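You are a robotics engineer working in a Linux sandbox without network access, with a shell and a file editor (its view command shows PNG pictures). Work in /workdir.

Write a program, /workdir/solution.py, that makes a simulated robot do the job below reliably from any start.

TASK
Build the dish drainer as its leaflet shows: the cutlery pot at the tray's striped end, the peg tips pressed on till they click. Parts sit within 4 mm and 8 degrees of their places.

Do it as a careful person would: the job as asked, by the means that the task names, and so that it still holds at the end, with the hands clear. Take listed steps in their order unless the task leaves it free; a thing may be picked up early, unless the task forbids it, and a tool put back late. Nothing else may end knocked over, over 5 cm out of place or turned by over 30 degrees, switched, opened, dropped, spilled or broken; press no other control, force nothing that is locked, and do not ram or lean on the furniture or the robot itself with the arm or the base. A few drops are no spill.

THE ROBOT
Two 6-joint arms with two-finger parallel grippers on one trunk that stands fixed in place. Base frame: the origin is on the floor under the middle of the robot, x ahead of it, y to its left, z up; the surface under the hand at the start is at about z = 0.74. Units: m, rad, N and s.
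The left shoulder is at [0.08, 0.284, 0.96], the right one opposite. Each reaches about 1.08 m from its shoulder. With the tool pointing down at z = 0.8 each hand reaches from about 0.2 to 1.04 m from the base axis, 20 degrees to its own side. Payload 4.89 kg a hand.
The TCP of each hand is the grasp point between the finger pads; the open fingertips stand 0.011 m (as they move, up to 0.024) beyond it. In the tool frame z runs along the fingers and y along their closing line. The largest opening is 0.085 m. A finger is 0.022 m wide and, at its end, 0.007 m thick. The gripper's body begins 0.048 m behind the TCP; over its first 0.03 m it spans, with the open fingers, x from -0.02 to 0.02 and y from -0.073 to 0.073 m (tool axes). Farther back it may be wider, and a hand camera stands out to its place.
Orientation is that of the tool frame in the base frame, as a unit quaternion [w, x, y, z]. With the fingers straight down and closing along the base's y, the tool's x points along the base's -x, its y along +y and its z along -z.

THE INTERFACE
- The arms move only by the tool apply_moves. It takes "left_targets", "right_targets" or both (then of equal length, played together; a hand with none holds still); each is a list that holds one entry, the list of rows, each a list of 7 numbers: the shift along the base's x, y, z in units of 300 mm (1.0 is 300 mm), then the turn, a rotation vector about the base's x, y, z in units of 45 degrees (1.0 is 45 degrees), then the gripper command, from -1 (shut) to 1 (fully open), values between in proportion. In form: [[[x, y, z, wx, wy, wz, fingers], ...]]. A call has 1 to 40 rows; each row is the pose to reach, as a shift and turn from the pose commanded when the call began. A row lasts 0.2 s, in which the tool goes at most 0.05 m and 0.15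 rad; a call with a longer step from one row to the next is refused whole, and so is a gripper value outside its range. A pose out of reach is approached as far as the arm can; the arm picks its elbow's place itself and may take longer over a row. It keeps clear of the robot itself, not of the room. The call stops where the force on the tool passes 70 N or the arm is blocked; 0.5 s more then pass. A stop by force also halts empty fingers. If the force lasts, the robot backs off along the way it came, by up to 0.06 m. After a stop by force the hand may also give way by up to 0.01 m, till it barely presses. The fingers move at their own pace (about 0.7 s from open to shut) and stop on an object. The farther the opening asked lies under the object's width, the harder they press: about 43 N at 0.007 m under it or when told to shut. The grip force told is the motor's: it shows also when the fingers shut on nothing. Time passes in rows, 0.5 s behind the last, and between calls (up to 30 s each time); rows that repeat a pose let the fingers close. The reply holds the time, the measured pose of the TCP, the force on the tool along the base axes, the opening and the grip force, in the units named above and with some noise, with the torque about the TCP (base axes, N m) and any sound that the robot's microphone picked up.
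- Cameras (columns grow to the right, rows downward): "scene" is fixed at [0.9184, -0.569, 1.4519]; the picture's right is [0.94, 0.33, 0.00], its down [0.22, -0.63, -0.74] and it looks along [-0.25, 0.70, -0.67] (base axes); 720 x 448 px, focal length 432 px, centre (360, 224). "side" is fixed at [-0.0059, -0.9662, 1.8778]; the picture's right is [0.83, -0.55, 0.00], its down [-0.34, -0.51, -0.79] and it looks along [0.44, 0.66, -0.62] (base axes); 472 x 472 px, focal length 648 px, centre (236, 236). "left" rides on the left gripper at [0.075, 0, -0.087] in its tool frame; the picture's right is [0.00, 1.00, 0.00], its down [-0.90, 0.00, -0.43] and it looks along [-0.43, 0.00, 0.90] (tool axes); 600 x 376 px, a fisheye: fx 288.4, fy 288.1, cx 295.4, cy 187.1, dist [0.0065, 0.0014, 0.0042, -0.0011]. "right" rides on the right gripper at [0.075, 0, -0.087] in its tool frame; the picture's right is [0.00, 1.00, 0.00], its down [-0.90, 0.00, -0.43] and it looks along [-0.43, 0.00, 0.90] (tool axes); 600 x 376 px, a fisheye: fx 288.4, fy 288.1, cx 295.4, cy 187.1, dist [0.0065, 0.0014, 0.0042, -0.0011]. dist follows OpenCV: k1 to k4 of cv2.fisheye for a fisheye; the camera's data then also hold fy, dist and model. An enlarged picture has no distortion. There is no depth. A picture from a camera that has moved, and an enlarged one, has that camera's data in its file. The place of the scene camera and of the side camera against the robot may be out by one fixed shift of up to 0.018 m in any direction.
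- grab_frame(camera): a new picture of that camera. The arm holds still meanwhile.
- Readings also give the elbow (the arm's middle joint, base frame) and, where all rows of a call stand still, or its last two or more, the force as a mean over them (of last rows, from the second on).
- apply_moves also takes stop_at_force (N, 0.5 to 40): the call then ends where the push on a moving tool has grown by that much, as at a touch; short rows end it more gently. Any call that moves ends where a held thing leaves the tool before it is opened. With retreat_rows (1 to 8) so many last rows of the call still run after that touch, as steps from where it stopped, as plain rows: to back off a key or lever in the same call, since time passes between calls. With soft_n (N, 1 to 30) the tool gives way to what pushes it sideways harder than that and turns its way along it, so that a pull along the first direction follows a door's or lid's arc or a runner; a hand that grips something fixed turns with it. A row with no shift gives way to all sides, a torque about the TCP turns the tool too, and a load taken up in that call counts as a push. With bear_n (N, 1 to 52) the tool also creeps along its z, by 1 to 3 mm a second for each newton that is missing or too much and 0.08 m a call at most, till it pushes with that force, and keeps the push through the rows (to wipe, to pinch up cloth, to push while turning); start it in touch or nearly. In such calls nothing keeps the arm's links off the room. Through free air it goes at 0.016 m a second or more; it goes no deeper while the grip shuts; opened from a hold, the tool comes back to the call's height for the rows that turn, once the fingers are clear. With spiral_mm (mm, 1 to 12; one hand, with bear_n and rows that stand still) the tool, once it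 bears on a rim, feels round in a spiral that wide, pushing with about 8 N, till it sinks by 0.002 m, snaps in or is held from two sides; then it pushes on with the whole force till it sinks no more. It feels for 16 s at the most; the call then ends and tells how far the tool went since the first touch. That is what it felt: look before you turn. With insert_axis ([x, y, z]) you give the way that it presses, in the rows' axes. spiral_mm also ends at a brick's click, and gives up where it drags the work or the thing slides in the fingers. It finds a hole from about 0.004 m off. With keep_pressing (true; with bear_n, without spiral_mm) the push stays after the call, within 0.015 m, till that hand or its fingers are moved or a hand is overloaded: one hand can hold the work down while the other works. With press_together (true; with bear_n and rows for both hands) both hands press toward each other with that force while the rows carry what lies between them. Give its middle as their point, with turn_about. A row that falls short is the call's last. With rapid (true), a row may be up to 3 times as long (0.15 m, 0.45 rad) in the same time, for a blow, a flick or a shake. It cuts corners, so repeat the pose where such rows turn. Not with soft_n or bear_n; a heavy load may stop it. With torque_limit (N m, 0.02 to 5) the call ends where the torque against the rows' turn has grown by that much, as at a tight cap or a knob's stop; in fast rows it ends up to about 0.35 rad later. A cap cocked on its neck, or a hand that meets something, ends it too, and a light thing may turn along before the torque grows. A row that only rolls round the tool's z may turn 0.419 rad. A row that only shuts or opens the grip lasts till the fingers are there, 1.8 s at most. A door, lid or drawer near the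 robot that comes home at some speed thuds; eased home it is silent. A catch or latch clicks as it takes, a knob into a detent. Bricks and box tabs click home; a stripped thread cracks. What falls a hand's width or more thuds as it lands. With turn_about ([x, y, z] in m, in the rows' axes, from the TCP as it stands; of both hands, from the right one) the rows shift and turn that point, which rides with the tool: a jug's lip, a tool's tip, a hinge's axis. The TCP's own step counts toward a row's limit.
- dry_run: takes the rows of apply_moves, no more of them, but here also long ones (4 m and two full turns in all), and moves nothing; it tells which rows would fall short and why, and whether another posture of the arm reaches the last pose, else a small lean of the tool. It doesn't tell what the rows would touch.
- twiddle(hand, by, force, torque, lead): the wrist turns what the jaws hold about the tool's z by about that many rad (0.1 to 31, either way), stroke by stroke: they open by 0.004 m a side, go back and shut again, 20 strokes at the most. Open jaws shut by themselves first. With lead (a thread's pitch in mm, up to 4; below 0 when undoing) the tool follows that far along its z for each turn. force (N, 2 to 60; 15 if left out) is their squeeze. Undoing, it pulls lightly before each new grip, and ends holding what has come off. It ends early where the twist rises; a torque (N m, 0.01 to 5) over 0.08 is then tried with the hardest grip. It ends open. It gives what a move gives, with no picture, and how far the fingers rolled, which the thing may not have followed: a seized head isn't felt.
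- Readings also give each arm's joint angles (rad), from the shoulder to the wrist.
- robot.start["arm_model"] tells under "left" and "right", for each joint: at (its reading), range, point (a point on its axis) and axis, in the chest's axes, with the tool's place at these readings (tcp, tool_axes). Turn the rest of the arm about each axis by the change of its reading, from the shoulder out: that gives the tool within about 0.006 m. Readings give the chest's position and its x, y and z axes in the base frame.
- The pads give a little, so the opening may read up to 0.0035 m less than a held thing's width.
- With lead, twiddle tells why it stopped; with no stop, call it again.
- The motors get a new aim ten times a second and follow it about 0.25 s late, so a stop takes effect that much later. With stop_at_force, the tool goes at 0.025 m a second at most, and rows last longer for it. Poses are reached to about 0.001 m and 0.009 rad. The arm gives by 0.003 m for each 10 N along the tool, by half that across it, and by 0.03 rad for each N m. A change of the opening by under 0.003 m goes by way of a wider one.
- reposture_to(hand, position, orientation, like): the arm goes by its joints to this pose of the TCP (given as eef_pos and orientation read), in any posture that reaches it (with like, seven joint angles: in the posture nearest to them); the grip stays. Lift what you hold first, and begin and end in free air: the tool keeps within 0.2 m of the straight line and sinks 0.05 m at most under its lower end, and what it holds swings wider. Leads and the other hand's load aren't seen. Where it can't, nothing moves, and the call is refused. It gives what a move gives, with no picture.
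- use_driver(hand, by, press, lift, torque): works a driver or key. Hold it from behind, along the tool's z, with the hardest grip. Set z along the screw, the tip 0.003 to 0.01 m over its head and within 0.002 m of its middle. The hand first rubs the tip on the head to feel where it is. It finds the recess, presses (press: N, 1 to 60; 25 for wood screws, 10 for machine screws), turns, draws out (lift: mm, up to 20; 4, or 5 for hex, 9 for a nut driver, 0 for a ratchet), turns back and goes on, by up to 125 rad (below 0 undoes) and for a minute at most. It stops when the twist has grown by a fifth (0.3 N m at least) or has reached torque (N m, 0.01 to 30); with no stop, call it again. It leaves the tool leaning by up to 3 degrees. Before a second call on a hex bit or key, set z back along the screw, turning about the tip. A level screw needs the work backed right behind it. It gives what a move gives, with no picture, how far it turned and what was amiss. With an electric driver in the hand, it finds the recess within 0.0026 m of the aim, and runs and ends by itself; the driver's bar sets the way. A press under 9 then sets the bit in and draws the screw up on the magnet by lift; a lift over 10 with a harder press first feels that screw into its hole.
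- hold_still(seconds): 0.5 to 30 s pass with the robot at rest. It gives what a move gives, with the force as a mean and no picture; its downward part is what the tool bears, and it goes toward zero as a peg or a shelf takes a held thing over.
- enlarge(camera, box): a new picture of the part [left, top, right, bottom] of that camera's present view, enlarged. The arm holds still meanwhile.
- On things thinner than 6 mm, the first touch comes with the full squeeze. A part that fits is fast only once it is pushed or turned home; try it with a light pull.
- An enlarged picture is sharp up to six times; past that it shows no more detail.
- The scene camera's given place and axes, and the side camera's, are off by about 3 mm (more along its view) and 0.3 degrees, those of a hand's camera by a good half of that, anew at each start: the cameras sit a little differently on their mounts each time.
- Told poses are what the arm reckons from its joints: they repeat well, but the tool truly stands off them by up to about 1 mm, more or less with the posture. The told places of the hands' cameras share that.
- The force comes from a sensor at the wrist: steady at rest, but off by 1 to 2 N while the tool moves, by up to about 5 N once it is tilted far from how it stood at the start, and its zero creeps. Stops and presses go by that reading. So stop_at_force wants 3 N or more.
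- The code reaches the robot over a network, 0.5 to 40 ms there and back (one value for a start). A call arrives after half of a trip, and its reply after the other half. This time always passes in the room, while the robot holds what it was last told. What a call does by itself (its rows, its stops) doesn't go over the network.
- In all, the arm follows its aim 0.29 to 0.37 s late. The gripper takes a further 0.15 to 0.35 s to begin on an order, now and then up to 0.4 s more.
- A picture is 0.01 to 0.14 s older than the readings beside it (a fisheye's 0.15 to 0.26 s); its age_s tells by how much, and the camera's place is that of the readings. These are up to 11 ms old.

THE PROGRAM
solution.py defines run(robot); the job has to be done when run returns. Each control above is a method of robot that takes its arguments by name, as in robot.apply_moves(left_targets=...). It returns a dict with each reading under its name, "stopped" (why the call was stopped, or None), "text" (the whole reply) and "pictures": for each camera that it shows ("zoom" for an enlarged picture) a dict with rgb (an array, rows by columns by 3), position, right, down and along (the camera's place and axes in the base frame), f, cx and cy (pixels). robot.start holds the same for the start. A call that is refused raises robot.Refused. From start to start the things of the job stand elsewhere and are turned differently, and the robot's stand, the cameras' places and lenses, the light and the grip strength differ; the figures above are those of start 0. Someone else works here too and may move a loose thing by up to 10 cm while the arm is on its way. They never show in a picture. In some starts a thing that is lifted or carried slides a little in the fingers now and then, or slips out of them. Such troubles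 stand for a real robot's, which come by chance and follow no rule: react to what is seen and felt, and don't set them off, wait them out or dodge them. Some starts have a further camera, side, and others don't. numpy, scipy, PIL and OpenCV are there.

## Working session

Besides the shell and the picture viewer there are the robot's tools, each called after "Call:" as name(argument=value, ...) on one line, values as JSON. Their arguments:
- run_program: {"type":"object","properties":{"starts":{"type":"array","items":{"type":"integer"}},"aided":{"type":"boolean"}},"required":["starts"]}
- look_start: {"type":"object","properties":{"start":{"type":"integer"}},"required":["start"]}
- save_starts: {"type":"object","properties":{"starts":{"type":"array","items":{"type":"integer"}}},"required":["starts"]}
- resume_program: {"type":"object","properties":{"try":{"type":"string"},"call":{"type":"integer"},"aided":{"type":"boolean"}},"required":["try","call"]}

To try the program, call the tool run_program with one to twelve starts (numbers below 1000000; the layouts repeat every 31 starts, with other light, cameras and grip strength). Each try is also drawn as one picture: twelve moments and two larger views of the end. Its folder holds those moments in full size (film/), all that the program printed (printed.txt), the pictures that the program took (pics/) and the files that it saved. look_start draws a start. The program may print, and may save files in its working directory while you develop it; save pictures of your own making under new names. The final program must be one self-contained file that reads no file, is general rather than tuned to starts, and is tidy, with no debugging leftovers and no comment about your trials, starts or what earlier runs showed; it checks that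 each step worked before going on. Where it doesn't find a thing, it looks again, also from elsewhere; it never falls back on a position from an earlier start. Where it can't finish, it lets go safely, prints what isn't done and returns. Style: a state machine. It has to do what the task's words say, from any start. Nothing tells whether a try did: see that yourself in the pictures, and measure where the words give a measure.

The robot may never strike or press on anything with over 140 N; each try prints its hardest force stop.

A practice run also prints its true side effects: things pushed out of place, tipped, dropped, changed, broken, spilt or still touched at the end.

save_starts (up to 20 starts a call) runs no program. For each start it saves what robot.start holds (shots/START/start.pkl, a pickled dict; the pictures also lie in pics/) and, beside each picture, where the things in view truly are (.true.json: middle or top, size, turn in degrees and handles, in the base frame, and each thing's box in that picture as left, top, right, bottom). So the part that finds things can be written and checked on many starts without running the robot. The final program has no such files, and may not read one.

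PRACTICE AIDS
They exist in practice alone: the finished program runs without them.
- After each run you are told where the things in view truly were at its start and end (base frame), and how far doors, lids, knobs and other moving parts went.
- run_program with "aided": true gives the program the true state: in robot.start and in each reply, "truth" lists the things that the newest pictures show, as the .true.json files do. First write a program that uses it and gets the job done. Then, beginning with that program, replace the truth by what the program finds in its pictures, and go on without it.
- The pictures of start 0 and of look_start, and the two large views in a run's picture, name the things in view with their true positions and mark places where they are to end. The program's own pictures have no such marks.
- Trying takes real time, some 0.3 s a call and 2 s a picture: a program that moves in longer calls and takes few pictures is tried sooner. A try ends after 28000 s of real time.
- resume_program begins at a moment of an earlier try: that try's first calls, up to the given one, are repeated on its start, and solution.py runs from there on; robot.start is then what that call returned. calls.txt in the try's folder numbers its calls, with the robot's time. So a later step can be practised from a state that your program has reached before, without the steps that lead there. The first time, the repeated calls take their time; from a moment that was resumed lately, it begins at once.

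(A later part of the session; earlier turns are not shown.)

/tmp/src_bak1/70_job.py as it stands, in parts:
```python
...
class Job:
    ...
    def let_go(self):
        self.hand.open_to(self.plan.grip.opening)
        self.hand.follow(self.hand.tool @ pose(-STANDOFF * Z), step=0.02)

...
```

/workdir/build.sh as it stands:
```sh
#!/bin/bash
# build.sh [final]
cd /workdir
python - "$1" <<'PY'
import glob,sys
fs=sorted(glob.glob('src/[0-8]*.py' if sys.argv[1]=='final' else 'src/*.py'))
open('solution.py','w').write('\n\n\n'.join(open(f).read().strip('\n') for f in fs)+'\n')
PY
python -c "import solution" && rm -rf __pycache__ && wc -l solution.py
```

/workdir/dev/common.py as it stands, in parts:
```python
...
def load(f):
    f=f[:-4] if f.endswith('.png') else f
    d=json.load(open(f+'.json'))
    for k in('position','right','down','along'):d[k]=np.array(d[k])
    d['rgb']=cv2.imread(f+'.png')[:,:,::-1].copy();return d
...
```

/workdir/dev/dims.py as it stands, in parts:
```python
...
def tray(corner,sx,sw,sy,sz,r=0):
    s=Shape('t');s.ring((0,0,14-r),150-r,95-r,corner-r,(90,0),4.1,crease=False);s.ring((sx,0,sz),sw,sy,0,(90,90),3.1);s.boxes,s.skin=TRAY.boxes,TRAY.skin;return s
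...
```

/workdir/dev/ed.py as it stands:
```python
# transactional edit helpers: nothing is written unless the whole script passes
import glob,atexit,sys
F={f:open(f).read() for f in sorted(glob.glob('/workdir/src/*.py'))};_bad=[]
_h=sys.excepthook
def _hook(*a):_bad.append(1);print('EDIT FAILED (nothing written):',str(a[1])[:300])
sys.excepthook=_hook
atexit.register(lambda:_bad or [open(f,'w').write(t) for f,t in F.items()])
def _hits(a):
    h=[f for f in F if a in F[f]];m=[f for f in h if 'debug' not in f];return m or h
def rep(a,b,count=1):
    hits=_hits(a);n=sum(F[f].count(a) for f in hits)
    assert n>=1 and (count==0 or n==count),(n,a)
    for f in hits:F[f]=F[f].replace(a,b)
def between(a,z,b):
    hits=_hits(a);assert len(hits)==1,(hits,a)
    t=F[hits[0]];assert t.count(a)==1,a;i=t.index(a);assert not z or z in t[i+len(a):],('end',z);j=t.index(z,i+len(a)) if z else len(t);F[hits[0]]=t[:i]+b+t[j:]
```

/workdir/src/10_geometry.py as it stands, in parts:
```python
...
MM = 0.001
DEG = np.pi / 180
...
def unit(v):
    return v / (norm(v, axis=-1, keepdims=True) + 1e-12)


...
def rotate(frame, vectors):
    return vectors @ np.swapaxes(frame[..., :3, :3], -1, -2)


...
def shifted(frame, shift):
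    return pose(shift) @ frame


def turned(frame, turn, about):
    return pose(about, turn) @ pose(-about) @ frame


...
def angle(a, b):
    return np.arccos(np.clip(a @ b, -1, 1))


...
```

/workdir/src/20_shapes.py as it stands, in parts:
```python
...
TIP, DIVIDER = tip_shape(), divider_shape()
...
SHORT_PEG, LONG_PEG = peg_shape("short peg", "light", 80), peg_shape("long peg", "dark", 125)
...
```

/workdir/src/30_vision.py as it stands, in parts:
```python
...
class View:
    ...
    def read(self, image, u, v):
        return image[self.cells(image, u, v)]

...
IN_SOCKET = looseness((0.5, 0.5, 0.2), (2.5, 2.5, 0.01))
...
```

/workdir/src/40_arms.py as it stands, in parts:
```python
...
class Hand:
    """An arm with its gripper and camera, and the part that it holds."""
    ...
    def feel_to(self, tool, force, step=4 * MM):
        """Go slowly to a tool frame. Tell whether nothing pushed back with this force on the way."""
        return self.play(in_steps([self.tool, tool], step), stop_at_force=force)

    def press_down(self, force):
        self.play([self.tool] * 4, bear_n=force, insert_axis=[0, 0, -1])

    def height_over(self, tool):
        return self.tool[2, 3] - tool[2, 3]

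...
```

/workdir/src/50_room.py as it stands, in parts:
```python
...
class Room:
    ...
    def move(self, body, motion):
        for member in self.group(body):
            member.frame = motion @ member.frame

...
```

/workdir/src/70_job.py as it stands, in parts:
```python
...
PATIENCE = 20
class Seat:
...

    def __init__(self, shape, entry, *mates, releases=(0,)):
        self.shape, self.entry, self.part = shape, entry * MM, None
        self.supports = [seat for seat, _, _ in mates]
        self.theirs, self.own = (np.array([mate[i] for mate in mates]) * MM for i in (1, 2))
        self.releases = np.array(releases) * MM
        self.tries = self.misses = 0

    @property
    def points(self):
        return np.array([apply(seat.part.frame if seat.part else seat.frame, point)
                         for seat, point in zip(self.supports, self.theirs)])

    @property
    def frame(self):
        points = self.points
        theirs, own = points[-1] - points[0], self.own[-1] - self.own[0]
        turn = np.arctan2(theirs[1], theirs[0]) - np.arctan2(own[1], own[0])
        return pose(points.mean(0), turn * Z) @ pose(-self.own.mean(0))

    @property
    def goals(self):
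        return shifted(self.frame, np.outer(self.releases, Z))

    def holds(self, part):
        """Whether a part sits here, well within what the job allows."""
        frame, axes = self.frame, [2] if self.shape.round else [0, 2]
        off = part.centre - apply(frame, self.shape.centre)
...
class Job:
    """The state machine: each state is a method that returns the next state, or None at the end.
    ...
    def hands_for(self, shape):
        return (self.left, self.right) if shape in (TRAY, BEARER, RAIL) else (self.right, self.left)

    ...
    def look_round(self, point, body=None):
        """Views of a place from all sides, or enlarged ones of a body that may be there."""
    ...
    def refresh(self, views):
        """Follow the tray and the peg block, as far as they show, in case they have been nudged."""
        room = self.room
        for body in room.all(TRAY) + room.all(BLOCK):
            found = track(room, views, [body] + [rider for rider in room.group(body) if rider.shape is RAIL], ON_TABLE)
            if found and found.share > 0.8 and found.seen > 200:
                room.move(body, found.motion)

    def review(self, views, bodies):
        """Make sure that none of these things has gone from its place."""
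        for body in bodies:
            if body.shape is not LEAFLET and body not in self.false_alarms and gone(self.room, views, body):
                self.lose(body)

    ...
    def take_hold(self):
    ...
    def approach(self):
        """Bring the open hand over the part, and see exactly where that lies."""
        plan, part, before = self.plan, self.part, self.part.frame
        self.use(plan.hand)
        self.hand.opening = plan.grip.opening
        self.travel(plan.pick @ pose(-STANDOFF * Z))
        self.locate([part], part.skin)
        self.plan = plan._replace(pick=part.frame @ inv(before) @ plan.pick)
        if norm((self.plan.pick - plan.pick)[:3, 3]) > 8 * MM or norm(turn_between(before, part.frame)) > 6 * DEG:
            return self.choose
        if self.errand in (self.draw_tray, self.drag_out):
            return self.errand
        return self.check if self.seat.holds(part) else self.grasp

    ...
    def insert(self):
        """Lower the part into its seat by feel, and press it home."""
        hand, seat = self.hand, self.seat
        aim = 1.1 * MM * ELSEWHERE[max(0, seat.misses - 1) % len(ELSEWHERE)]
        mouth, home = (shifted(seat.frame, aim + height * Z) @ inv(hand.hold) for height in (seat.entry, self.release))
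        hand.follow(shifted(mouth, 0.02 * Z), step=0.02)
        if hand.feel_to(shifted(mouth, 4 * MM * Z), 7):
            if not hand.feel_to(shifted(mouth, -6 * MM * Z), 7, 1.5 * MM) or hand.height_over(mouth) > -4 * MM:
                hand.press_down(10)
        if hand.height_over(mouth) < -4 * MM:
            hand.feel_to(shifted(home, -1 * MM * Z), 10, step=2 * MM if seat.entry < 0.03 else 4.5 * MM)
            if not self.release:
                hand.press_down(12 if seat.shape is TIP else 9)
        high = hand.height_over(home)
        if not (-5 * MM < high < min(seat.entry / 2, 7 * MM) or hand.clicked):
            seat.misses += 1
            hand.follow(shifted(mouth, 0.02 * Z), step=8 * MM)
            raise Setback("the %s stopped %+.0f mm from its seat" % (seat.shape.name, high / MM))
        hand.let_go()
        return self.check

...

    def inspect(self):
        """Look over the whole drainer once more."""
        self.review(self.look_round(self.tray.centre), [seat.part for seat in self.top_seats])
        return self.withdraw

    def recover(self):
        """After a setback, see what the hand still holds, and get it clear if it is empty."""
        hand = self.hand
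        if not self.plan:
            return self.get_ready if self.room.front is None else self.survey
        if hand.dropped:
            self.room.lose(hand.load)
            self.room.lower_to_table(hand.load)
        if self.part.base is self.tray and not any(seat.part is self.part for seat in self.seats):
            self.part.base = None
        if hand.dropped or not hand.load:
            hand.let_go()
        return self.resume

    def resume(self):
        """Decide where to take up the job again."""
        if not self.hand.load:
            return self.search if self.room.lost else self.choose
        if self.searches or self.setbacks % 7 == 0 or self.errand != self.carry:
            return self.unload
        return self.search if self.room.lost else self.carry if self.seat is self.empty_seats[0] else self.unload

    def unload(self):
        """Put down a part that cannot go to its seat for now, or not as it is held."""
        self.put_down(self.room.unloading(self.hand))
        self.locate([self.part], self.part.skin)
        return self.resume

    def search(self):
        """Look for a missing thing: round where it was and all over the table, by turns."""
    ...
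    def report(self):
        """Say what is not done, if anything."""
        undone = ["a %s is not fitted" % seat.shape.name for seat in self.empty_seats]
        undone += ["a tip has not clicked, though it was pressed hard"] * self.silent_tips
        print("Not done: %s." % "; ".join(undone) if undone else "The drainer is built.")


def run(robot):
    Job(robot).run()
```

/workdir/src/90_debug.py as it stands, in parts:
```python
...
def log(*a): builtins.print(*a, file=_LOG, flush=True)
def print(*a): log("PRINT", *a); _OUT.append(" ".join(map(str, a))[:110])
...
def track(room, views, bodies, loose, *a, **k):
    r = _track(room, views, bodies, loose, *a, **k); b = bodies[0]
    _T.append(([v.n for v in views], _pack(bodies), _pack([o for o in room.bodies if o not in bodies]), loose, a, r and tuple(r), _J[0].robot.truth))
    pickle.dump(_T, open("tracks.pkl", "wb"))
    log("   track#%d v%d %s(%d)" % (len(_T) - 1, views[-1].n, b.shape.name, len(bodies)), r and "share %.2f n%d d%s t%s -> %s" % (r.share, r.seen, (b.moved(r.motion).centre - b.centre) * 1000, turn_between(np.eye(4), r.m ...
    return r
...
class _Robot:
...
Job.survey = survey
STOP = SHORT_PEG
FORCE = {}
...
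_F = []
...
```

```bash
cd /workdir && cat runs/*/printed.txt | grep -E "stopped .* mm" | sed 's/.*the //' | sort | uniq -c | sort -rn | head -20; cd dev && cat > e7.py <<'E'
from ed import *
rep('''    @property
    def spare_parts(self):''','''    @property
    def capped_pegs(self):
        """The long pegs that have their tips on, by the seats of the tips."""
        return {seat: seat.supports[0].part for seat in self.seats if seat.shape is TIP and seat.part}

    @property
    def leaning_seats(self):
        """The seats of tips whose pegs stand aslant, as a nudged pot can wedge them."""
        return [seat for seat, peg in self.capped_pegs.items() if angle(peg.frame[:3, 2], Z) > 1.2 * DEG]

    @property
    def spare_parts(self):''')
rep('if self.errand in (self.draw_tray, self.drag_out):','if self.errand in (self.draw_tray, self.drag_out, self.straighten):')
rep('''        high = hand.height_over(home)
        if not (-5 * MM < high < min(seat.entry / 2, 7 * MM) or hand.clicked):''','''        high, allowed = hand.height_over(home), max(min(seat.entry / 2, 7 * MM), seat.releases[-1] - self.release)
        if not (-5 * MM < high < allowed or hand.clicked):''')
between('    def inspect(self):','    def recover(self):','''    def inspect(self):
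        """Look over the whole drainer once more."""
        room, views = self.room, self.look_round(self.tray.centre)
        self.refresh(views)
        self.review(views, [seat.part for seat in self.top_seats if seat.shape is not TIP])
        for seat, peg in self.capped_pegs.items():
            found = track(room, views, [peg, seat.part], IN_SOCKET, peg.frame)
            for body in [peg, seat.part] if found else []:
                room.move(body, found.motion)
            self.review(views, [seat.part])
        for seat in self.leaning_seats:
            seat.tries += 4
            plan = seat.tries < PATIENCE and room.plan(self.hands_for(TIP), seat.part, [seat.part.frame])
            if plan:
                self.seat, self.plan, self.part, self.errand, self.origin = seat, plan, plan.part, self.straighten, None
                return self.approach
        return self.withdraw

    def straighten(self):
        """Draw a leaning peg upright by its tip."""
        hand, tip, hole = self.hand, self.part, self.seat.supports[0]
        foot = hole.frame[:3, 3]
        motion = turned(np.eye(4), np.cross(unit(tip.centre - foot), Z), foot)
        self.take_hold()
        hand.feel_to(motion @ hand.tool, 8, step=1.5 * MM)
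        hand.press_down(5)
        hand.let_go()
        for body in (hole.part, tip):
            self.room.move(body, motion)
        return self.inspect

''')
rep('''        print("Not done''','''        undone += ["a long peg leans"] * len(self.leaning_seats)
        print("Not done''')
rep('''def run(robot):
    t = time.time(); j = Job(_Robot(robot)); _J.append(j)''','''NUDGE = True
_let_go = Hand.let_go
def _nudging(self, *a):
    if NUDGE and self.load and self.load.shape is DIVIDER and sys._getframe(1).f_code.co_name == "insert":
        k = int(abs(sum(self.robot.start["left_eef_pos"])) * 1e4) % 4; way = [(4.5, 0, 0), (-4.5, 0, 0), (0, 4.5, 0), (4, -3, 0)][k]; log("NUDGE", way); _F.append(str(way))
        self.feel_to(shifted(self.tool, rotate(_J[0].tray.frame, np.array(way) * MM) + 2 * MM * Z), 6, step=1 * MM)
    return _let_go(self, *a)
Hand.let_go = _nudging
def run(robot):
    t = time.time(); j = Job(_Robot(robot)); _J.append(j)
    if NUDGE: j.seats = j.seats[:10]''')
rep('STOP = SHORT_PEG','STOP = None')
E
python e7.py && cd .. && ./build.sh && awk '{ if (length($0)>120) print FILENAME": "FNR": "length($0) }' src/70_job.py
```

```text
      2 tip stopped +8 mm from its seat.
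      1 tip stopped -19 mm from its seat.
      1 tip stopped +9 mm from its seat.
      1 tip stopped +7 mm from its seat.
      1 tip stopped +11 mm from its seat.
      1 tip stopped +10 mm from its seat.
      1 short peg stopped 14 mm too high.
      1 short peg stopped 13 mm too high.
      1 short peg stopped +14 mm from its seat.
      1 rail stopped +40 mm from its seat.
      1 pot stopped +8 mm from its seat.
      1 divider stopped +8 mm from its seat.
      1 divider stopped +65 mm from its seat.
      1 bearer stopped 4 mm too high.
      1 bearer stopped +29 mm from its seat.
      1 bearer stopped +28 mm from its seat.
      1 bearer stopped +27 mm from its seat.
      1 bearer stopped +21 mm from its seat.
      1 bearer stopped +19 mm from its seat.
      1 bearer stopped +11 mm from its seat.
2237 solution.py
```

Call:
run_program(starts=[142,1,2,29], aided=true)

```text
start 142: the program ran to its end; ended at 537 s after 302 calls; force stops 0; side effects: none; picture: runs/031_start142/film.png
truly, at the start (base frame, m): enamel drainer tray middle [0.804, 0.112, 0.747], turned -21.0 degrees; notched bearer middle [0.922, 0.475, 0.754], turned -94.0 degrees; drilled rail middle [0.76, 0.371, 0.753], turned -6.0 degrees; notched bearer middle [0.71, 0.55, 0.754], turned 53.0 degrees; drilled rail middle [0.784, 0.302, 0.753], turned 176.0 degrees; short peg middle [0.702, -0.058, 0.784], turned -90.0 degrees; short peg middle [0.702, -0.106, 0.784], turned -90.0 degrees; short peg middle [0.752, -0.058, 0.784], turned -90.0 degrees; short peg middle [0.752, -0.106, 0.784], turned -90.0 degrees; short peg middle [0.802, -0.058, 0.784], turned -90.0 degrees; short peg middle [0.802, -0.106, 0.784], turned -90.0 degrees; long peg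 middle [0.852, -0.058, 0.806], turned -90.0 degrees; long peg middle [0.852, -0.106, 0.806], turned -90.0 degrees; cutlery pot middle [0.939, -0.199, 0.782], turned -111.0 degrees; pot divider middle [0.907, -0.082, 0.793], turned -90.0 degrees; peg tip middle [0.598, -0.104, 0.749], turned 59.0 degrees
truly, at the end (base frame, m): enamel drainer tray middle [0.625, 0.112, 0.747], turned -22.0 degrees; notched bearer middle [0.722, 0.072, 0.758], turned -22.0 degrees; drilled rail middle [0.606, 0.066, 0.769], turned -22.0 degrees; notched bearer middle [0.528, 0.152, 0.758], turned 158.0 degrees; drilled rail middle [0.644, 0.158, 0.769], turned -22.0 degrees; short peg middle [0.702, -0.058, 0.784], turned -90.0 degrees; short peg middle [0.702, -0.106, 0.784], turned -90.0 degrees; short peg middle [0.752, -0.058, 0.784], turned -90.0 degrees; short peg middle [0.752, -0.106, 0.784], turned -90.0 degrees; short peg middle [0.802, -0.058, 0.784], turned -90.0 degrees; short peg middle [0.802, -0.106, 0.784], turned -90.0 degrees; long peg middle [0.648, 0.048, 0.828], turned -74.0 degrees; long peg middle [0.686, 0.141, 0.828], turned -76.0 degrees; cutlery pot middle [0.696, 0.083, 0.824], turned -22.0 degrees; pot divider middle [0.712, 0.076, 0.837], turned 158.0 degrees; peg tip middle [0.649, 0.048, 0.889], turned 74.0 degrees

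(4.5, 0, 0) seated 10 calls 302 531s

start 1: the program ran to its end; ended at 445 s after 253 calls; force stops 0; side effects: none; picture: runs/031_start1/film.png
truly, at the start (base frame, m): enamel drainer tray middle [0.551, 0.164, 0.747], turned 6.0 degrees; notched bearer middle [0.591, 0.47, 0.754], turned 73.0 degrees; drilled rail middle [0.623, 0.309, 0.753], turned -1.0 degrees; notched bearer middle [0.65, 0.572, 0.754], turned 67.0 degrees; drilled rail middle [0.727, 0.378, 0.753], turned -10.0 degrees; short peg middle [0.502, -0.108, 0.784], turned -90.0 degrees; short peg middle [0.502, -0.156, 0.784], turned -90.0 degrees; short peg middle [0.552, -0.108, 0.784], turned -90.0 degrees; short peg middle [0.552, -0.156, 0.784], turned -90.0 degrees; short peg middle [0.602, -0.108, 0.784], turned -90.0 degrees; short peg middle [0.602, -0.156, 0.784], turned -90.0 degrees; long peg middle [0.652, -0.108, 0.806], turned -90.0 degrees; long peg middle [0.652, -0.156, 0.806], turned -90.0 degrees; cutlery pot middle [0.816, -0.211, 0.782], turned -91.0 degrees; pot divider middle [0.707, -0.132, 0.793], turned -90.0 degrees; peg tip middle [0.638, -0.236, 0.749], turned 94.0 degrees
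truly, at the end (base frame, m): enamel drainer tray middle [0.551, 0.164, 0.747], turned 6.0 degrees; notched bearer middle [0.446, 0.152, 0.758], turned 6.0 degrees; drilled rail middle [0.556, 0.114, 0.769], turned 6.0 degrees; notched bearer middle [0.655, 0.175, 0.758], turned 6.0 degrees; drilled rail middle [0.546, 0.213, 0.769], turned 6.0 degrees; short peg middle [0.502, -0.108, 0.784], turned -90.0 degrees; short peg middle [0.502, -0.156, 0.784], turned -90.0 degrees; short peg middle [0.552, -0.108, 0.784], turned -90.0 degrees; short peg middle [0.552, -0.156, 0.784], turned -90.0 degrees; short peg middle [0.602, -0.108, 0.784], turned -90.0 degrees; short peg middle [0.602, -0.156, 0.784], turned -90.0 degrees; long peg middle [0.601, 0.119, 0.828], turned -75.0 degrees; long peg middle [0.591, 0.219, 0.828], turned -63.0 degrees; cutlery pot middle [0.627, 0.173, 0.824], turned 6.0 degrees; pot divider middle [0.644, 0.175, 0.837], turned -174.0 degrees; peg tip middle [0.591, 0.219, 0.889], turned 136.0 degrees

(0, 4.5, 0) seated 10 calls 253 444s

start 2: the program ran to its end; ended at 511 s after 285 calls; force stops 0; side effects: none; picture: runs/031_start2/film.png
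truly, at the start (base frame, m): enamel drainer tray middle [0.791, 0.058, 0.747], turned -92.0 degrees; notched bearer middle [0.536, 0.103, 0.754], turned 152.0 degrees; drilled rail middle [0.753, 0.271, 0.753], turned 9.0 degrees; notched bearer middle [0.671, 0.491, 0.754], turned -118.0 degrees; drilled rail middle [0.714, 0.381, 0.753], turned -5.0 degrees; short peg middle [0.652, -0.158, 0.784], turned -90.0 degrees; short peg middle [0.652, -0.206, 0.784], turned -90.0 degrees; short peg middle [0.702, -0.158, 0.784], turned -90.0 degrees; short peg middle [0.702, -0.206, 0.784], turned -90.0 degrees; short peg middle [0.752, -0.158, 0.784], turned -90.0 degrees; short peg middle [0.752, -0.206, 0.784], turned -90.0 degrees; long peg middle [0.802, -0.158, 0.806], turned -90.0 degrees; long peg middle [0.802, -0.206, 0.806], turned -90.0 degrees; cutlery pot middle [0.777, -0.321, 0.782], turned -19.0 degrees; pot divider middle [0.857, -0.182, 0.793], turned -90.0 degrees; peg tip middle [0.586, -0.165, 0.749], turned -43.0 degrees
truly, at the end (base frame, m): enamel drainer tray middle [0.732, 0.057, 0.747], turned -91.0 degrees; notched bearer middle [0.734, 0.162, 0.758], turned 89.0 degrees; drilled rail middle [0.683, 0.058, 0.769], turned -91.0 degrees; notched bearer middle [0.731, -0.048, 0.758], turned 89.0 degrees; drilled rail middle [0.783, 0.056, 0.769], turned -91.0 degrees; short peg middle [0.652, -0.158, 0.784], turned -90.0 degrees; short peg middle [0.652, -0.206, 0.784], turned -90.0 degrees; short peg middle [0.702, -0.158, 0.784], turned -90.0 degrees; short peg middle [0.702, -0.206, 0.784], turned -90.0 degrees; short peg middle [0.752, -0.158, 0.784], turned -90.0 degrees; short peg middle [0.752, -0.206, 0.784], turned -90.0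 degrees; long peg middle [0.682, 0.012, 0.829], turned -76.0 degrees; long peg middle [0.782, 0.01, 0.828], turned -76.0 degrees; cutlery pot middle [0.731, -0.02, 0.824], turned -91.0 degrees; pot divider middle [0.731, -0.037, 0.837], turned -92.0 degrees; peg tip middle [0.682, 0.012, 0.889], turned -28.0 degrees

(4.5, 0, 0) seated 10 calls 285 499s

start 29: the program ran to its end; ended at 420 s after 249 calls; force stops 0; side effects: none; picture: runs/031_start29/film.png
truly, at the start (base frame, m): enamel drainer tray middle [0.636, 0.074, 0.747], turned -91.0 degrees; notched bearer middle [0.719, 0.398, 0.754], turned -84.0 degrees; drilled rail middle [0.655, 0.261, 0.753], turned -1.0 degrees; notched bearer middle [0.487, 0.45, 0.754], turned 101.0 degrees; drilled rail middle [0.719, 0.316, 0.753], turned 3.0 degrees; short peg middle [0.552, -0.158, 0.784], turned -90.0 degrees; short peg middle [0.552, -0.206, 0.784], turned -90.0 degrees; short peg middle [0.602, -0.158, 0.784], turned -90.0 degrees; short peg middle [0.602, -0.206, 0.784], turned -90.0 degrees; short peg middle [0.652, -0.158, 0.784], turned -90.0 degrees; short peg middle [0.652, -0.206, 0.784], turned -90.0 degrees; long peg middle [0.702, -0.158, 0.806], turned -90.0 degrees; long peg middle [0.702, -0.206, 0.806], turned -90.0 degrees; cutlery pot middle [0.697, -0.318, 0.782], turned -174.0 degrees; pot divider middle [0.757, -0.182, 0.793], turned -90.0 degrees; peg tip middle [0.572, -0.298, 0.749], turned 159.0 degrees
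truly, at the end (base frame, m): enamel drainer tray middle [0.636, 0.074, 0.747], turned -91.0 degrees; notched bearer middle [0.635, -0.03, 0.758], turned -91.0 degrees; drilled rail middle [0.586, 0.075, 0.769], turned -91.0 degrees; notched bearer middle [0.637, 0.18, 0.758], turned 89.0 degrees; drilled rail middle [0.686, 0.074, 0.769], turned -91.0 degrees; short peg middle [0.552, -0.158, 0.784], turned -90.0 degrees; short peg middle [0.552, -0.206, 0.784], turned -90.0 degrees; short peg middle [0.602, -0.158, 0.784], turned -90.0 degrees; short peg middle [0.602, -0.206, 0.784], turned -90.0 degrees; short peg middle [0.652, -0.158, 0.784], turned -90.0 degrees; short peg middle [0.652, -0.206, 0.784], turned -90.0 degrees; long peg middle [0.585, 0.029, 0.829], turned -75.0 degrees; long peg middle [0.685, 0.029, 0.828], turned -57.0 degrees; cutlery pot middle [0.634, -0.002, 0.824], turned -90.0 degrees; pot divider middle [0.634, -0.02, 0.837], turned -90.0 degrees; peg tip middle [0.685, 0.028, 0.889], turned -168.0 degrees

(4, -3, 0) seated 10 calls 249 422s
```

```bash
cd /workdir && for s in 142 1 2 29; do echo == $s; sed -n '/^NUDGE/,$p' runs/031_start$s/log.txt | grep -v -E "gone|n(22|1[0-9]) +\[" | cut -c1-140; done
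```

```text
== 142
NUDGE (4.5, 0, 0)
     c264 t469 r n5 stop_a=6 [711.4  76.8 891.1] F [-3.1  0.6  4.6] w4.0 g38
     c265 t472 r n4  [711.4  76.7 891.2] F [ 0.  -0.8  0.2] w16.8 g0
     c266 t473 r n6  [704.7  79.5 938.1] F [-0.3 -0.5  0.3] w16.8 g0
CHECK divider
   track#67 v91 tray(6) share 0.88 n293 d[ 1.6 -0.5  0.2] t[0.  0.  0.1] -> [625.6 111.7 740.8] r[-21.6   0.    0. ]
   track#68 v91 divider(1) share 1.00 n98 d[ 1.3 -0.4 -0. ] t[ 0.5  1.5 -0. ] -> [711.3  76.8 788.3] r[-22.5   1.6  -0.1]
   OFF [ 0. -0.  0.] r[-0.   1.6 -0.1]
CHOOSE 
INSPECT divider
     c270 t479 r n4  [695.6 111.1 960.2] F [ 0.4 -0.4  0.6] w85.2 g0
   track#69 v96 tray(3) share 0.96 n1410 d[-0.9  0.5  0.2] t[ 0.   0.  -0.1] -> [624.7 112.1 741.1] r[-21.7   0.    0. ]
   track#70 v96 peg block(1) share 0.83 n468 d[-0.3  0.  -0. ] t[ 0.  0. -0.] -> [801.8 -81.9 740.4] r[0.1 0.  0. ]
   track#71 v96 long peg(2) share 0.94 n618 d[ 0.8 -0.7 -0.7] t[-0.1  0.7 -0. ] -> [647.5  47.9 766.4] r[-0.   0.8 -0.1]
   track#72 v96 long peg(2) share 0.88 n549 d[ 1.1 -0.9 -0.5] t[ 0.2  1.1 -0. ] -> [685.1 140.6 766.6] r[-0.   1.2  0.2]
APPROACH tip
   track#73 v98 tray(7) share 0.93 n588 d[ 0.8 -0.5  0.4] t[0.  0.  0.1] -> [625.5 111.7 741.5] r[-21.7   0.    0. ]
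   track#74 v98 tip(1) share 0.98 n198 d[-0.9  0.1 -0.1] t[ 0. -0. -0.] -> [686.7 139.5 880.8] r[0.2 1.1 0.2]
STRAIGHTEN tip
     c283 t500 r n4  [686.4 139.5 936.3] F [0.2 0.2 0.9] w33.1 g0
     c284 t502 r n8 stop_a=8 [687.3 139.  905.5] F [0.5 0.4 0.8] w33.1 g0
     c285 t504 r n4  [687.4 138.9 905.5] F [0.5 0.1 0.5] w19.9 g42
     c286 t505 r n3 stop_a=8 [686.1 140.8 905.6] F [ 0.6 -0.5  0.5] w19.9 g42
     c287 t506 r n4 bear_n=5 [686.3 140.8 905.3] F [ 0.7 -0.4  5.3] w19.9 g42
     c288 t509 r n4  [686.2 140.7 905.5] F [1.  0.  0.4] w33.6 g0
     c289 t510 r n6  [686.6 140.5 952.7] F [0.4 0.  0. ] w33.6 g0
INSPECT tip
     c291 t516 r n4  [695.3 111.7 960.9] F [0.2 0.1 0.2] w85.2 g0
   track#75 v103 tray(3) share 0.96 n1412 d[-0.7  0.6 -0.3] t[ 0.   0.  -0.1] -> [624.7 112.3 741.2] r[-21.8   0.    0. ]
   track#76 v103 peg block(1) share 0.85 n468 d[-0.  -0.   0.3] t[ 0.   0.  -0.1] -> [801.8 -82.  740.6] r[0. 0. 0.]
   track#77 v103 long peg(2) share 0.96 n617 d[-0.1  0.1 -0.4] t[-0.3 -0.3  0. ] -> [647.7  47.9 766.2] r[-0.   0.5 -0.4]
   track#78 v103 long peg(2) share 0.86 n540 d[ 0.5  0.2 -0.2] t[ 0.4  0.4 -0. ] -> [685.2 141.4 766.5] r[-0.1  1.2  0. ]
WITHDRAW tip
     c302 t537 r n4  [ 420.9 -279.6 1359.9] F [ 0.7 -0.2  0.3] w85.2 g0
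REPORT tip
PRINT The drainer is built.
== 1
NUDGE (0, 4.5, 0)
     c236 t414 r n5 stop_a=6 [644.4 175.7 891.2] F [ 1.4 -3.2  5.7] w4.0 g38
     c237 t417 r n4  [644.3 175.7 891.3] F [ 0.6 -0.6 -1.2] w16.8 g0
     c238 t419 r n6  [644.2 176.7 937.7] F [ 0.9 -0.5 -1.4] w16.8 g0
CHECK divider
   track#62 v82 tray(6) share 0.97 n424 d[ 0.2  2.6 -0.1] t[ 0.  -0.  -0.1] -> [551.3 166.1 740.4] r[ 6.1 -0.   0. ]
   track#63 v82 divider(1) share 1.00 n102 d[ 0.4 -0.1  0. ] t[-0.   0.4  0. ] -> [643.7 174.7 787.8] r[6.  0.4 0. ]
   OFF [ 0.  -0.1  0. ] r[0.  0.4 0. ]
CHOOSE 
INSPECT divider
     c241 t422 r n9  [621.2 166.4 960.2] F [ 1.  -0.4 -0.9] w16.8 g0
     c242 t424 r n4  [621.2 166.3 960.1] F [ 1.1 -0.6 -0.5] w85.2 g0
   track#64 v87 tray(3) share 0.95 n1425 d[-0.3 -2.8  0.7] t[-0.   0.   0.1] -> [551.  163.3 741. ] r[ 6.2 -0.   0. ]
   track#65 v87 peg block(1) share 0.98 n595 d[ 0.3 -0.6 -0.1] t[0.  0.  0.1] -> [ 602.6 -132.3  740.2] r[ 0.1 -0.   0. ]
   track#66 v87 long peg(2) share 0.94 n590 d[ 0.6  1.  -0.6] t[-0.7  0.1  0. ] -> [601.3 118.3 766.5] r[ 0.1  0.1 -0.8]
   track#67 v87 long peg(2) share 0.86 n626 d[ 0.4  0.4 -0.5] t[-0.2  0.4 -0. ] -> [590.4 218.1 766.5] r[ 0.1  0.4 -0.3]
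WITHDRAW divider
     c253 t445 r n4  [ 420.1 -279.6 1360.3] F [ 0.7  0.  -0.8] w85.2 g0
REPORT divider
PRINT The drainer is built.
== 2
NUDGE (4.5, 0, 0)
     c247 t440 r n5 stop_a=6 [730.5 -38.5 892.1] F [-0.4  3.5  5.6] w4.0 g26
     c248 t442 r n4  [730.5 -38.4 892.3] F [-0.5 -0.3  0.1] w16.7 g0
     c249 t444 r n6  [730.  -40.6 939.3] F [-0.6 -0.4 -0.2] w16.7 g0
CHECK divider
   track#64 v86 tray(6) share 0.80 n531 d[-0.4 -0.3 -0.2] t[ 0.  -0.   0.4] -> [732.1  55.4 740.5] r[-91.  -0.  -0.]
   track#65 v86 divider(1) share 1.00 n94 d[ 0.1 -0.1  0. ] t[ 0.1  0.1 -0. ] -> [730.6 -36.9 788. ] r[-91.3   0.1  -0.1]
   OFF [ 0. -0.  0.] r[-0.   0.1 -0.1]
CHOOSE 
INSPECT divider
     c253 t452 r n4  [801.9  25.6 959.5] F [-0.2 -0.4 -0.2] w84.7 g0
   track#66 v91 tray(3) share 0.99 n1950 d[-0.8  0.3  0.1] t[ 0.   0.  -0.3] -> [731.3  55.6 740.7] r[-91.3  -0.   -0. ]
   track#67 v91 peg block(1) share 0.92 n478 d[-1.4 -0.8  0.2] t[-0. -0.  0.] -> [ 750.7 -183.2  740.4] r[ 0. -0. -0.]
   track#68 v91 long peg(2) share 0.96 n349 d[-0.2 -2.8 -0.1] t[ 2.7  0.4 -0. ] -> [681.   12.1 766.3] r[0.  0.5 2.5]
   track#69 v91 long peg(2) share 0.90 n626 d[-0.  -0.9 -0.4] t[ 0.7  0.3 -0. ] -> [780.6   9.6 766.1] r[-0.1  0.4  0.6]
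APPROACH tip
   track#70 v93 tray(7) share 0.94 n789 d[ 0.3 -1.2  0.2] t[0.  0.  0.2] -> [731.6  54.4 740.9] r[-91.1  -0.   -0. ]
   track#71 v93 tip(1) share 0.99 n200 d[-0.3  1.1  0. ] t[-0. -0. -0.] -> [681.6   6.8 880.4] r[0.2 0.4 2.7]
STRAIGHTEN tip
     c266 t472 r n4  [683.1   4.1 935.1] F [-0.6 -0.8  0.5] w32.5 g0
     c267 t474 r n8 stop_a=8 [682.2   6.2 906.4] F [-0.4 -0.7 -0.1] w32.5 g0
     c268 t476 r n4  [682.2   6.2 906.4] F [-0.4 -0.6  0.4] w19.9 g30
     c269 t478 r n8 stop_a=8 [681.9  11.5 906.3] F [-0.3 -1.1 -0.1] w19.9 g30
     c270 t480 r n4 bear_n=5 [682.3  11.7 906. ] F [-1.  -1.   5.8] w19.9 g30
     c271 t482 r n4  [682.2  11.6 906.2] F [-0.1 -0.6  0.3] w33.3 g0
     c272 t484 r n6  [683.   11.1 953.5] F [ 0.  -0.3 -0.1] w33.3 g0
INSPECT tip
     c274 t490 r n4  [801.1  24.9 960. ] F [-0.9 -0.5  0.4] w85.1 g0
   track#72 v98 tray(3) share 0.98 n1978 d[-0.3  1.1 -0.1] t[ 0.   0.  -0.2] -> [731.3  55.5 740.8] r[-91.3  -0.   -0. ]
   track#73 v98 peg block(1) share 0.94 n454 d[ 0.  -0.1  0.2] t[-0.  -0.  -0.1] -> [ 750.8 -183.4  740.6] r[-0.1 -0.  -0. ]
   track#74 v98 long peg(2) share 0.95 n478 d[ 0.2 -0.2 -0.2] t[ 0.5  0.2 -0. ] -> [681.   12.3 766.3] r[-0.   0.7  0.8]
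   track#75 v98 long peg(2) share 0.90 n638 d[ 0.   0.6 -0.3] t[-0.7  0.1  0. ] -> [780.5   9.3 765.9] r[-0.1  0.5 -0.1]
WITHDRAW tip
     c285 t511 r n4  [ 420.2 -279.6 1360.3] F [-0.2 -0.2  0.3] w85.1 g0
REPORT tip
PRINT The drainer is built.
== 29
NUDGE (4, -3, 0)
     c232 t387 r n6 stop_a=6 [633.4 -18.9 891.4] F [1.5 2.4 3.5] w4.0 g34
     c233 t390 r n4  [633.4 -18.8 891.5] F [ 0.1 -0.1  0.4] w16.8 g0
     c234 t392 r n6  [632.6 -20.5 939.2] F [-0.2  0.1 -0.4] w16.8 g0
CHECK divider
   track#62 v82 tray(6) share 0.81 n562 d[ 0.8 -0.7 -0.6] t[ 0.  -0.  -0.3] -> [637.   74.  739.8] r[-90.8   0.   -0. ]
   track#63 v82 divider(1) share 1.00 n94 d[-0.9 -0.3  0. ] t[ 0.4 -1.   0. ] -> [636.  -17.8 786.9] r[-90.3   0.4   1. ]
   OFF [ 0. -0.  0.] r[0.  0.4 1. ]
CHOOSE 
INSPECT divider
     c238 t400 r n4  [706.2  73.7 960.8] F [ 0.5 -0.3 -0.3] w85.2 g0
   track#64 v87 tray(3) share 0.98 n1870 d[-0.5  0.5  0.7] t[-0.   0.   0.3] -> [636.4  74.4 740.5] r[-90.5   0.   -0. ]
   track#65 v87 peg block(1) share 0.98 n440 d[ 0.2 -0.5 -0. ] t[-0.   0.  -0.1] -> [ 652.5 -181.8  739.8] r[-0.  0.  0.]
   track#66 v87 long peg(2) share 0.91 n333 d[-0.4 -0.9 -0.4] t[ 0.6 -0.1 -0. ] -> [585.6  29.8 765.9] r[ 0.1 -0.   0.5]
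   track#67 v87 long peg(2) share 0.91 n604 d[-0.4 -1.1 -0.4] t[ 0.4 -0.2  0. ] -> [685.2  28.9 765.9] r[-0.1 -0.   0.1]
WITHDRAW divider
     c249 t420 r n3  [ 420.9 -280.2 1359.9] F [ 0.  -0.1 -0.3] w85.2 g0
REPORT divider
PRINT The drainer is built.
```

```bash
cd /workdir && cat > dev/slides.py <<'E'
import glob,re,numpy as np
n=0
for f in sorted(glob.glob('runs/*/log.txt')):
    L=open(f).read().split('\n');forced=False
    for i,l in enumerate(L):
        if l.startswith('FORCED'):forced=True
        if l.startswith('CARRY') and not forced:
            for m in L[i+1:i+7]:
                if not m.startswith('  '):break
                if 'track' in m or 'locate_load' in m:
                    g=re.search(r'd\[(.*?)\] t\[(.*?)\]',m);n+=1
                    if not g or np.linalg.norm(np.array(g[1].split(),float))>2.5 or np.linalg.norm(np.array(g[2].split(),float))>2.5:print(f[5:-8],m.strip()[:105])
                    break
print(n)
E
python dev/slides.py | tail -60
```

```text
013_start8 track#84 v118 tip(1) share 0.90 n36 d[-4.1 -1.1 -0.5] t[-0.6  2.   0. ] -> [624.9 144.5 911.8] r[-0.2  2.
013_start8 track#93 v127 tip(1) share 0.68 n85 d[8.7 2.4 4. ] t[-4.5 16.4  0. ] -> [620.7 192.7 916.4] r[-0.6 16.3 -
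014_start29 track#9 v32 bearer(1) share 0.97 n90 d[ 0.   1.1 -3.2] t[ 0.2 -0.  -0.1] -> [611.2 131.3 772.5] r[-0.4  0
014_start30 track#8 v26 bearer(1) share 0.96 n166 d[-0.  -0.8 -3.1] t[-0.2 -0.  -0. ] -> [726.5 -54.6 771.8] r[-1.1  
014_start31 track#8 v26 bearer(1) share 0.99 n162 d[ 1.2 -0.3 -3. ] t[-0.   0.2  0.2] -> [475.  167.9 770.6] r[-109.5
014_start32 track#6 v22 bearer(1) share 0.96 n165 d[ 0.8  0.2 -3.1] t[-0.1  0.1  0.2] -> [655.5 174.7 772.2] r[96.2 -
014_start32 track#59 v78 divider(1) share 0.98 n70 d[-1.4 -0.1  2.2] t[ 0.1 -0.6 -0. ] -> [641.9 192.4 890.1] r[ 7.1 
014_start33 track#10 v30 bearer(1) share 0.99 n162 d[-0.1 -1.3 -3.3] t[ 0.3  0.  -0.1] -> [592.6 -58.  772.1] r[-0.2 
014_start35 track#8 v26 bearer(1) share 0.98 n167 d[-0.1 -0.8 -3.3] t[0.  0.  0.1] -> [508.1   4.5 770.7] r[-14.1   0
014_start36 track#8 v26 bearer(1) share 0.99 n165 d[ 1.5 -0.3 -3.3] t[ 0.1  0.2 -0.2] -> [790.4   3.9 771.4] r[79.8 -
014_start37 track#6 v22 bearer(1) share 0.98 n161 d[ 1.8 -0.5 -3.2] t[ 0.  -0.1  0. ] -> [744.1   7.3 771. ] r[73.4  
014_start39 track#19 v43 rail(1) share 0.99 n88 d[ 0.3  0.1 -3.2] t[-0.   0.1  0. ] -> [605.  111.2 894.7] r[21.3  0.
015_start1 track#6 v22 bearer(1) share 0.96 n165 d[ 0.4 -0.  -3.2] t[-0.   0.2 -0. ] -> [655.3 174.7 771.8] r[95.9  
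015_start10 track#3 v19 bearer(1) share 1.00 n167 d[-0.  -0.3 -3.2] t[ 0.3 -0.  -0. ] -> [634.9 133.7 771.7] r[-5.2  
015_start10 track#8 v26 bearer(1) share 1.00 n162 d[ 0.   0.2 -5.8] t[ 2.8 -0.3 -0. ] -> [614.9 -72.5 768.2] r[-5.3 -
015_start10 track#24 v48 rail(1) share 1.00 n106 d[ 0.   0.1 -3.3] t[ 0.4 -0.  -0.1] -> [580.3  35.4 894.2] r[-95.5  
015_start17 track#8 v26 bearer(1) share 0.98 n162 d[ 1.4  1.  -3.1] t[-0.1  0.3 -0.1] -> [658.2 -30.8 771.6] r[-53.6 
015_start2 track#10 v30 bearer(1) share 0.94 n165 d[-0.  -1.5 -4.4] t[-0.2 -0.1 -0.1] -> [616.1 -60.1 771.4] r[-0.9 
015_start20 track#3 v19 bearer(1) share 0.98 n162 d[ 1.4  0.4 -2.8] t[0.  0.  0.1] -> [725.4  31.5 771.9] r[-79.3   0
015_start22 track#18 v44 bearer(1) share 0.91 n96 d[-0.3  0.  -4.2] t[-0.   0.2 -0.1] -> [ 621.1 -133.6  830.1] r[2.4
015_start24 track#8 v26 bearer(1) share 0.96 n162 d[ 1.1  0.2 -3.2] t[ 0.1 -0.1 -0.1] -> [496.5  20.5 771.3] r[-78.7 
015_start26 track#8 v26 bearer(1) share 0.99 n97 d[ 0.2  1.6 -3.8] t[-0.5  0.   0.2] -> [ 593.8 -102.8  770.6] r[-6.5
015_start26 track#59 v89 tip(1) share 0.76 n65 d[-0.3 -0.1  1.1] t[ 1.3 -2.3 -0. ] -> [566.6  31.2 913.1] r[ 0.2 -2.5
015_start26 track#77 v109 tip(1) share 0.75 n65 d[-1.1 -0.6  0.8] t[ 1.8 -3.2 -0. ] -> [565.4  31.6 913.1] r[-0.5 -3.
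015_start26 track#101 v135 tip(1) share 0.76 n65 d[-0.4 -0.2  1.1] t[ 1.9 -3.3  0. ] -> [580.9 -13.4 913.1] r[ 0.2 -3
015_start4 track#8 v26 bearer(1) share 0.97 n167 d[-0.1 -0.1 -3. ] t[-0.  -0.  -0.1] -> [528.4  -5.6 771.4] r[-14.1 
015_start5 track#12 v34 bearer(1) share 1.00 n162 d[ 1.4 -0.2 -3. ] t[-0.1 -0.3  0. ] -> [789.5   2.4 773.4] r[80.4 
016_start41 track#3 v19 bearer(1) share 0.98 n167 d[-0.2 -1.  -3.3] t[-0.3 -0.  -0.2] -> [616.1 144.  772.4] r[-4.6 -
016_start42 track#8 v26 bearer(1) share 0.98 n163 d[ 0.5  0.5 -3. ] t[-0.4  0.3  0.1] -> [455.5  42.5 771.3] r[-47.1 
016_start42 track#41 v61 pot(1) share 0.95 n240 d[-0.  -0.1 -5.7] t[-0.1 -0.1  0.1] -> [444.   12.6 905.7] r[-137.6  
016_start48 track#8 v26 bearer(1) share 0.99 n164 d[ 0.9  0.5 -3.3] t[-0.1  0.3 -0.2] -> [656.6 -29.7 771. ] r[-54.3 
016_start49 track#23 v56 bearer(1) share 0.99 n92 d[-0.5  0.3 -4.6] t[0.1 0.1 0.1] -> [537.4 144.  875.8] r[68.4 -0.1
016_start51 track#3 v19 bearer(1) share 0.99 n162 d[ 1.4  0.3 -3.2] t[0.  0.1 0. ] -> [724.   31.8 771.3] r[-78.9   0
016_start52 track#8 v29 bearer(1) share 0.83 n97 d[-0.2 -0.  -3.1] t[-0.   0.2 -0. ] -> [724.1  88.4 832.1] r[ 8.8  0
017_start55 track#8 v26 bearer(1) share 0.98 n162 d[ 1.4  0.2 -3.2] t[ 0.1 -0.  -0.2] -> [495.5  20.1 771.3] r[-78.5 
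017_start55 track#13 v33 rail(1) share 1.00 n113 d[-0.4 -0.1 -3. ] t[ 0.1 -0.5  0. ] -> [566.5 169.7 879.6] r[-168.6 
017_start57 track#13 v36 bearer(1) share 0.95 n96 d[ 0.2  1.6 -3.8] t[-0.7  0.1  0.1] -> [ 592.4 -103.   771.5] r[-6.
017_start58 track#32 v72 bearer(1) share 0.97 n97 d[-0.   0.2 -5.2] t[0.3 0.2 0.3] -> [484.4  23.4 768.6] r[-116.9   
017_start59 track#8 v26 bearer(1) share 0.93 n99 d[-2.1  0.2 -3.1] t[-0.  -0.2 -0. ] -> [480.3 103.9 772.1] r[-94.6  
017_start61 track#8 v26 bearer(1) share 0.94 n162 d[-0.2 -1.4 -3.1] t[ 0.3 -0.1 -0.2] -> [725.9 -56.3 772.6] r[-2.   
017_start62 track#13 v36 bearer(1) share 0.99 n163 d[ 1.2 -0.4 -3.3] t[ 0.1  0.  -0.1] -> [474.4 157.3 772.1] r[-109.
017_start62 track#46 v74 long peg(1) share 0.91 n121 d[-2.2 -1.2  0.1] t[-0.9  1.7 -0. ] -> [510.   88.7 833. ] r[-0.
017_start63 track#6 v22 bearer(1) share 0.99 n162 d[ 1.1  0.2 -3.1] t[ 0.   0.4 -0. ] -> [656.1 174.8 772.8] r[96.5  
017_start64 track#14 v38 bearer(1) share 0.99 n163 d[-0.  -1.4 -3.2] t[ 0.  -0.1 -0.1] -> [595.1 -56.5 770.8] r[-0.5 
018_start66 track#8 v26 bearer(1) share 1.00 n164 d[-0.5 -2.  -5.3] t[ 1.9 -0.5  0. ] -> [527.   -6.3 768.9] r[-14.1 
018_start67 track#13 v36 bearer(1) share 0.96 n165 d[ 0.7 -0.2 -3.1] t[ 0.   0.1 -0.1] -> [788.4   2.6 772.6] r[80.3 
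018_start68 track#6 v22 bearer(1) share 0.98 n162 d[ 1.9 -0.5 -3.4] t[0.2 0.2 0. ] -> [743.9   7.3 770.9] r[73.2  0.4
018_start72 track#3 v19 bearer(1) share 0.98 n169 d[-0.2 -2.6 -7.2] t[-0.8  0.1  0. ] -> [632.7 133.6 767.7] r[-5.   
018_start72 track#108 v174 divider(1) share 0.99 n89 d[ 2.8 -0.4 -0.1] t[-0.3 -1.7 -0. ] -> [604.5 -91.2 887. ] r[-95
018_start73 track#8 v26 bearer(1) share 0.99 n167 d[ 0.8  0.7 -4. ] t[-1.4  1.7 -0.1] -> [456.1  45.9 771.6] r[-47.9 
018_start73 track#23 v53 rail(1) share 1.00 n113 d[ 0. -0. -4.] t[-1.3  1.4 -0. ] -> [454.1 222.9 878.6] r[-137.7   -
018_start73 track#51 v81 pot(1) share 0.90 n238 d[ 0.   0.1 -3.8] t[ 0.2  0.  -0. ] -> [444.6  13.5 908.3] r[-138.   
018_start76 track#20 v40 rail(1) share 0.98 n87 d[ 0.3  0.1 -4. ] t[ 0.1 -0.4 -0.1] -> [630.   15.2 908.8] r[-171.1  
023_start122 track#5 v23 bearer(1) share 0.90 n94 d[0.5 0.1 2.6] t[ 0.   2.6 -0.2] -> [616.6 220.3 807.9] r[-1.1  2.5 
023_start122 track#12 v34 bearer(1) share 0.99 n91 d[-0.2 -1.1 -5. ] t[-0.4  0.1  0.1] -> [594.2   8.3 770.4] r[-0.4  
024_start51 track#3 v19 bearer(1) share 0.99 n162 d[ 1.3  0.3 -3.1] t[ 0.  -0.1  0. ] -> [724.8  30.6 771.7] r[-78.7 
031_start1 track#6 v22 bearer(1) share 0.98 n163 d[ 1.2  0.1 -3.2] t[-0.   0.3  0. ] -> [656.2 174.4 771.8] r[96.   
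031_start142 track#8 v26 bearer(1) share 0.83 n96 d[ 0.2  0.6 -2.8] t[ 2.  -0.8 -0. ] -> [701.8 115.5 846.8] r[68.2 -2
031_start2 track#8 v26 bearer(1) share 0.95 n162 d[-0.  -1.2 -3.1] t[ 0.2 -0.1 -0.1] -> [730.6 -49.1 772.5] r[-1.2 -
1771
```

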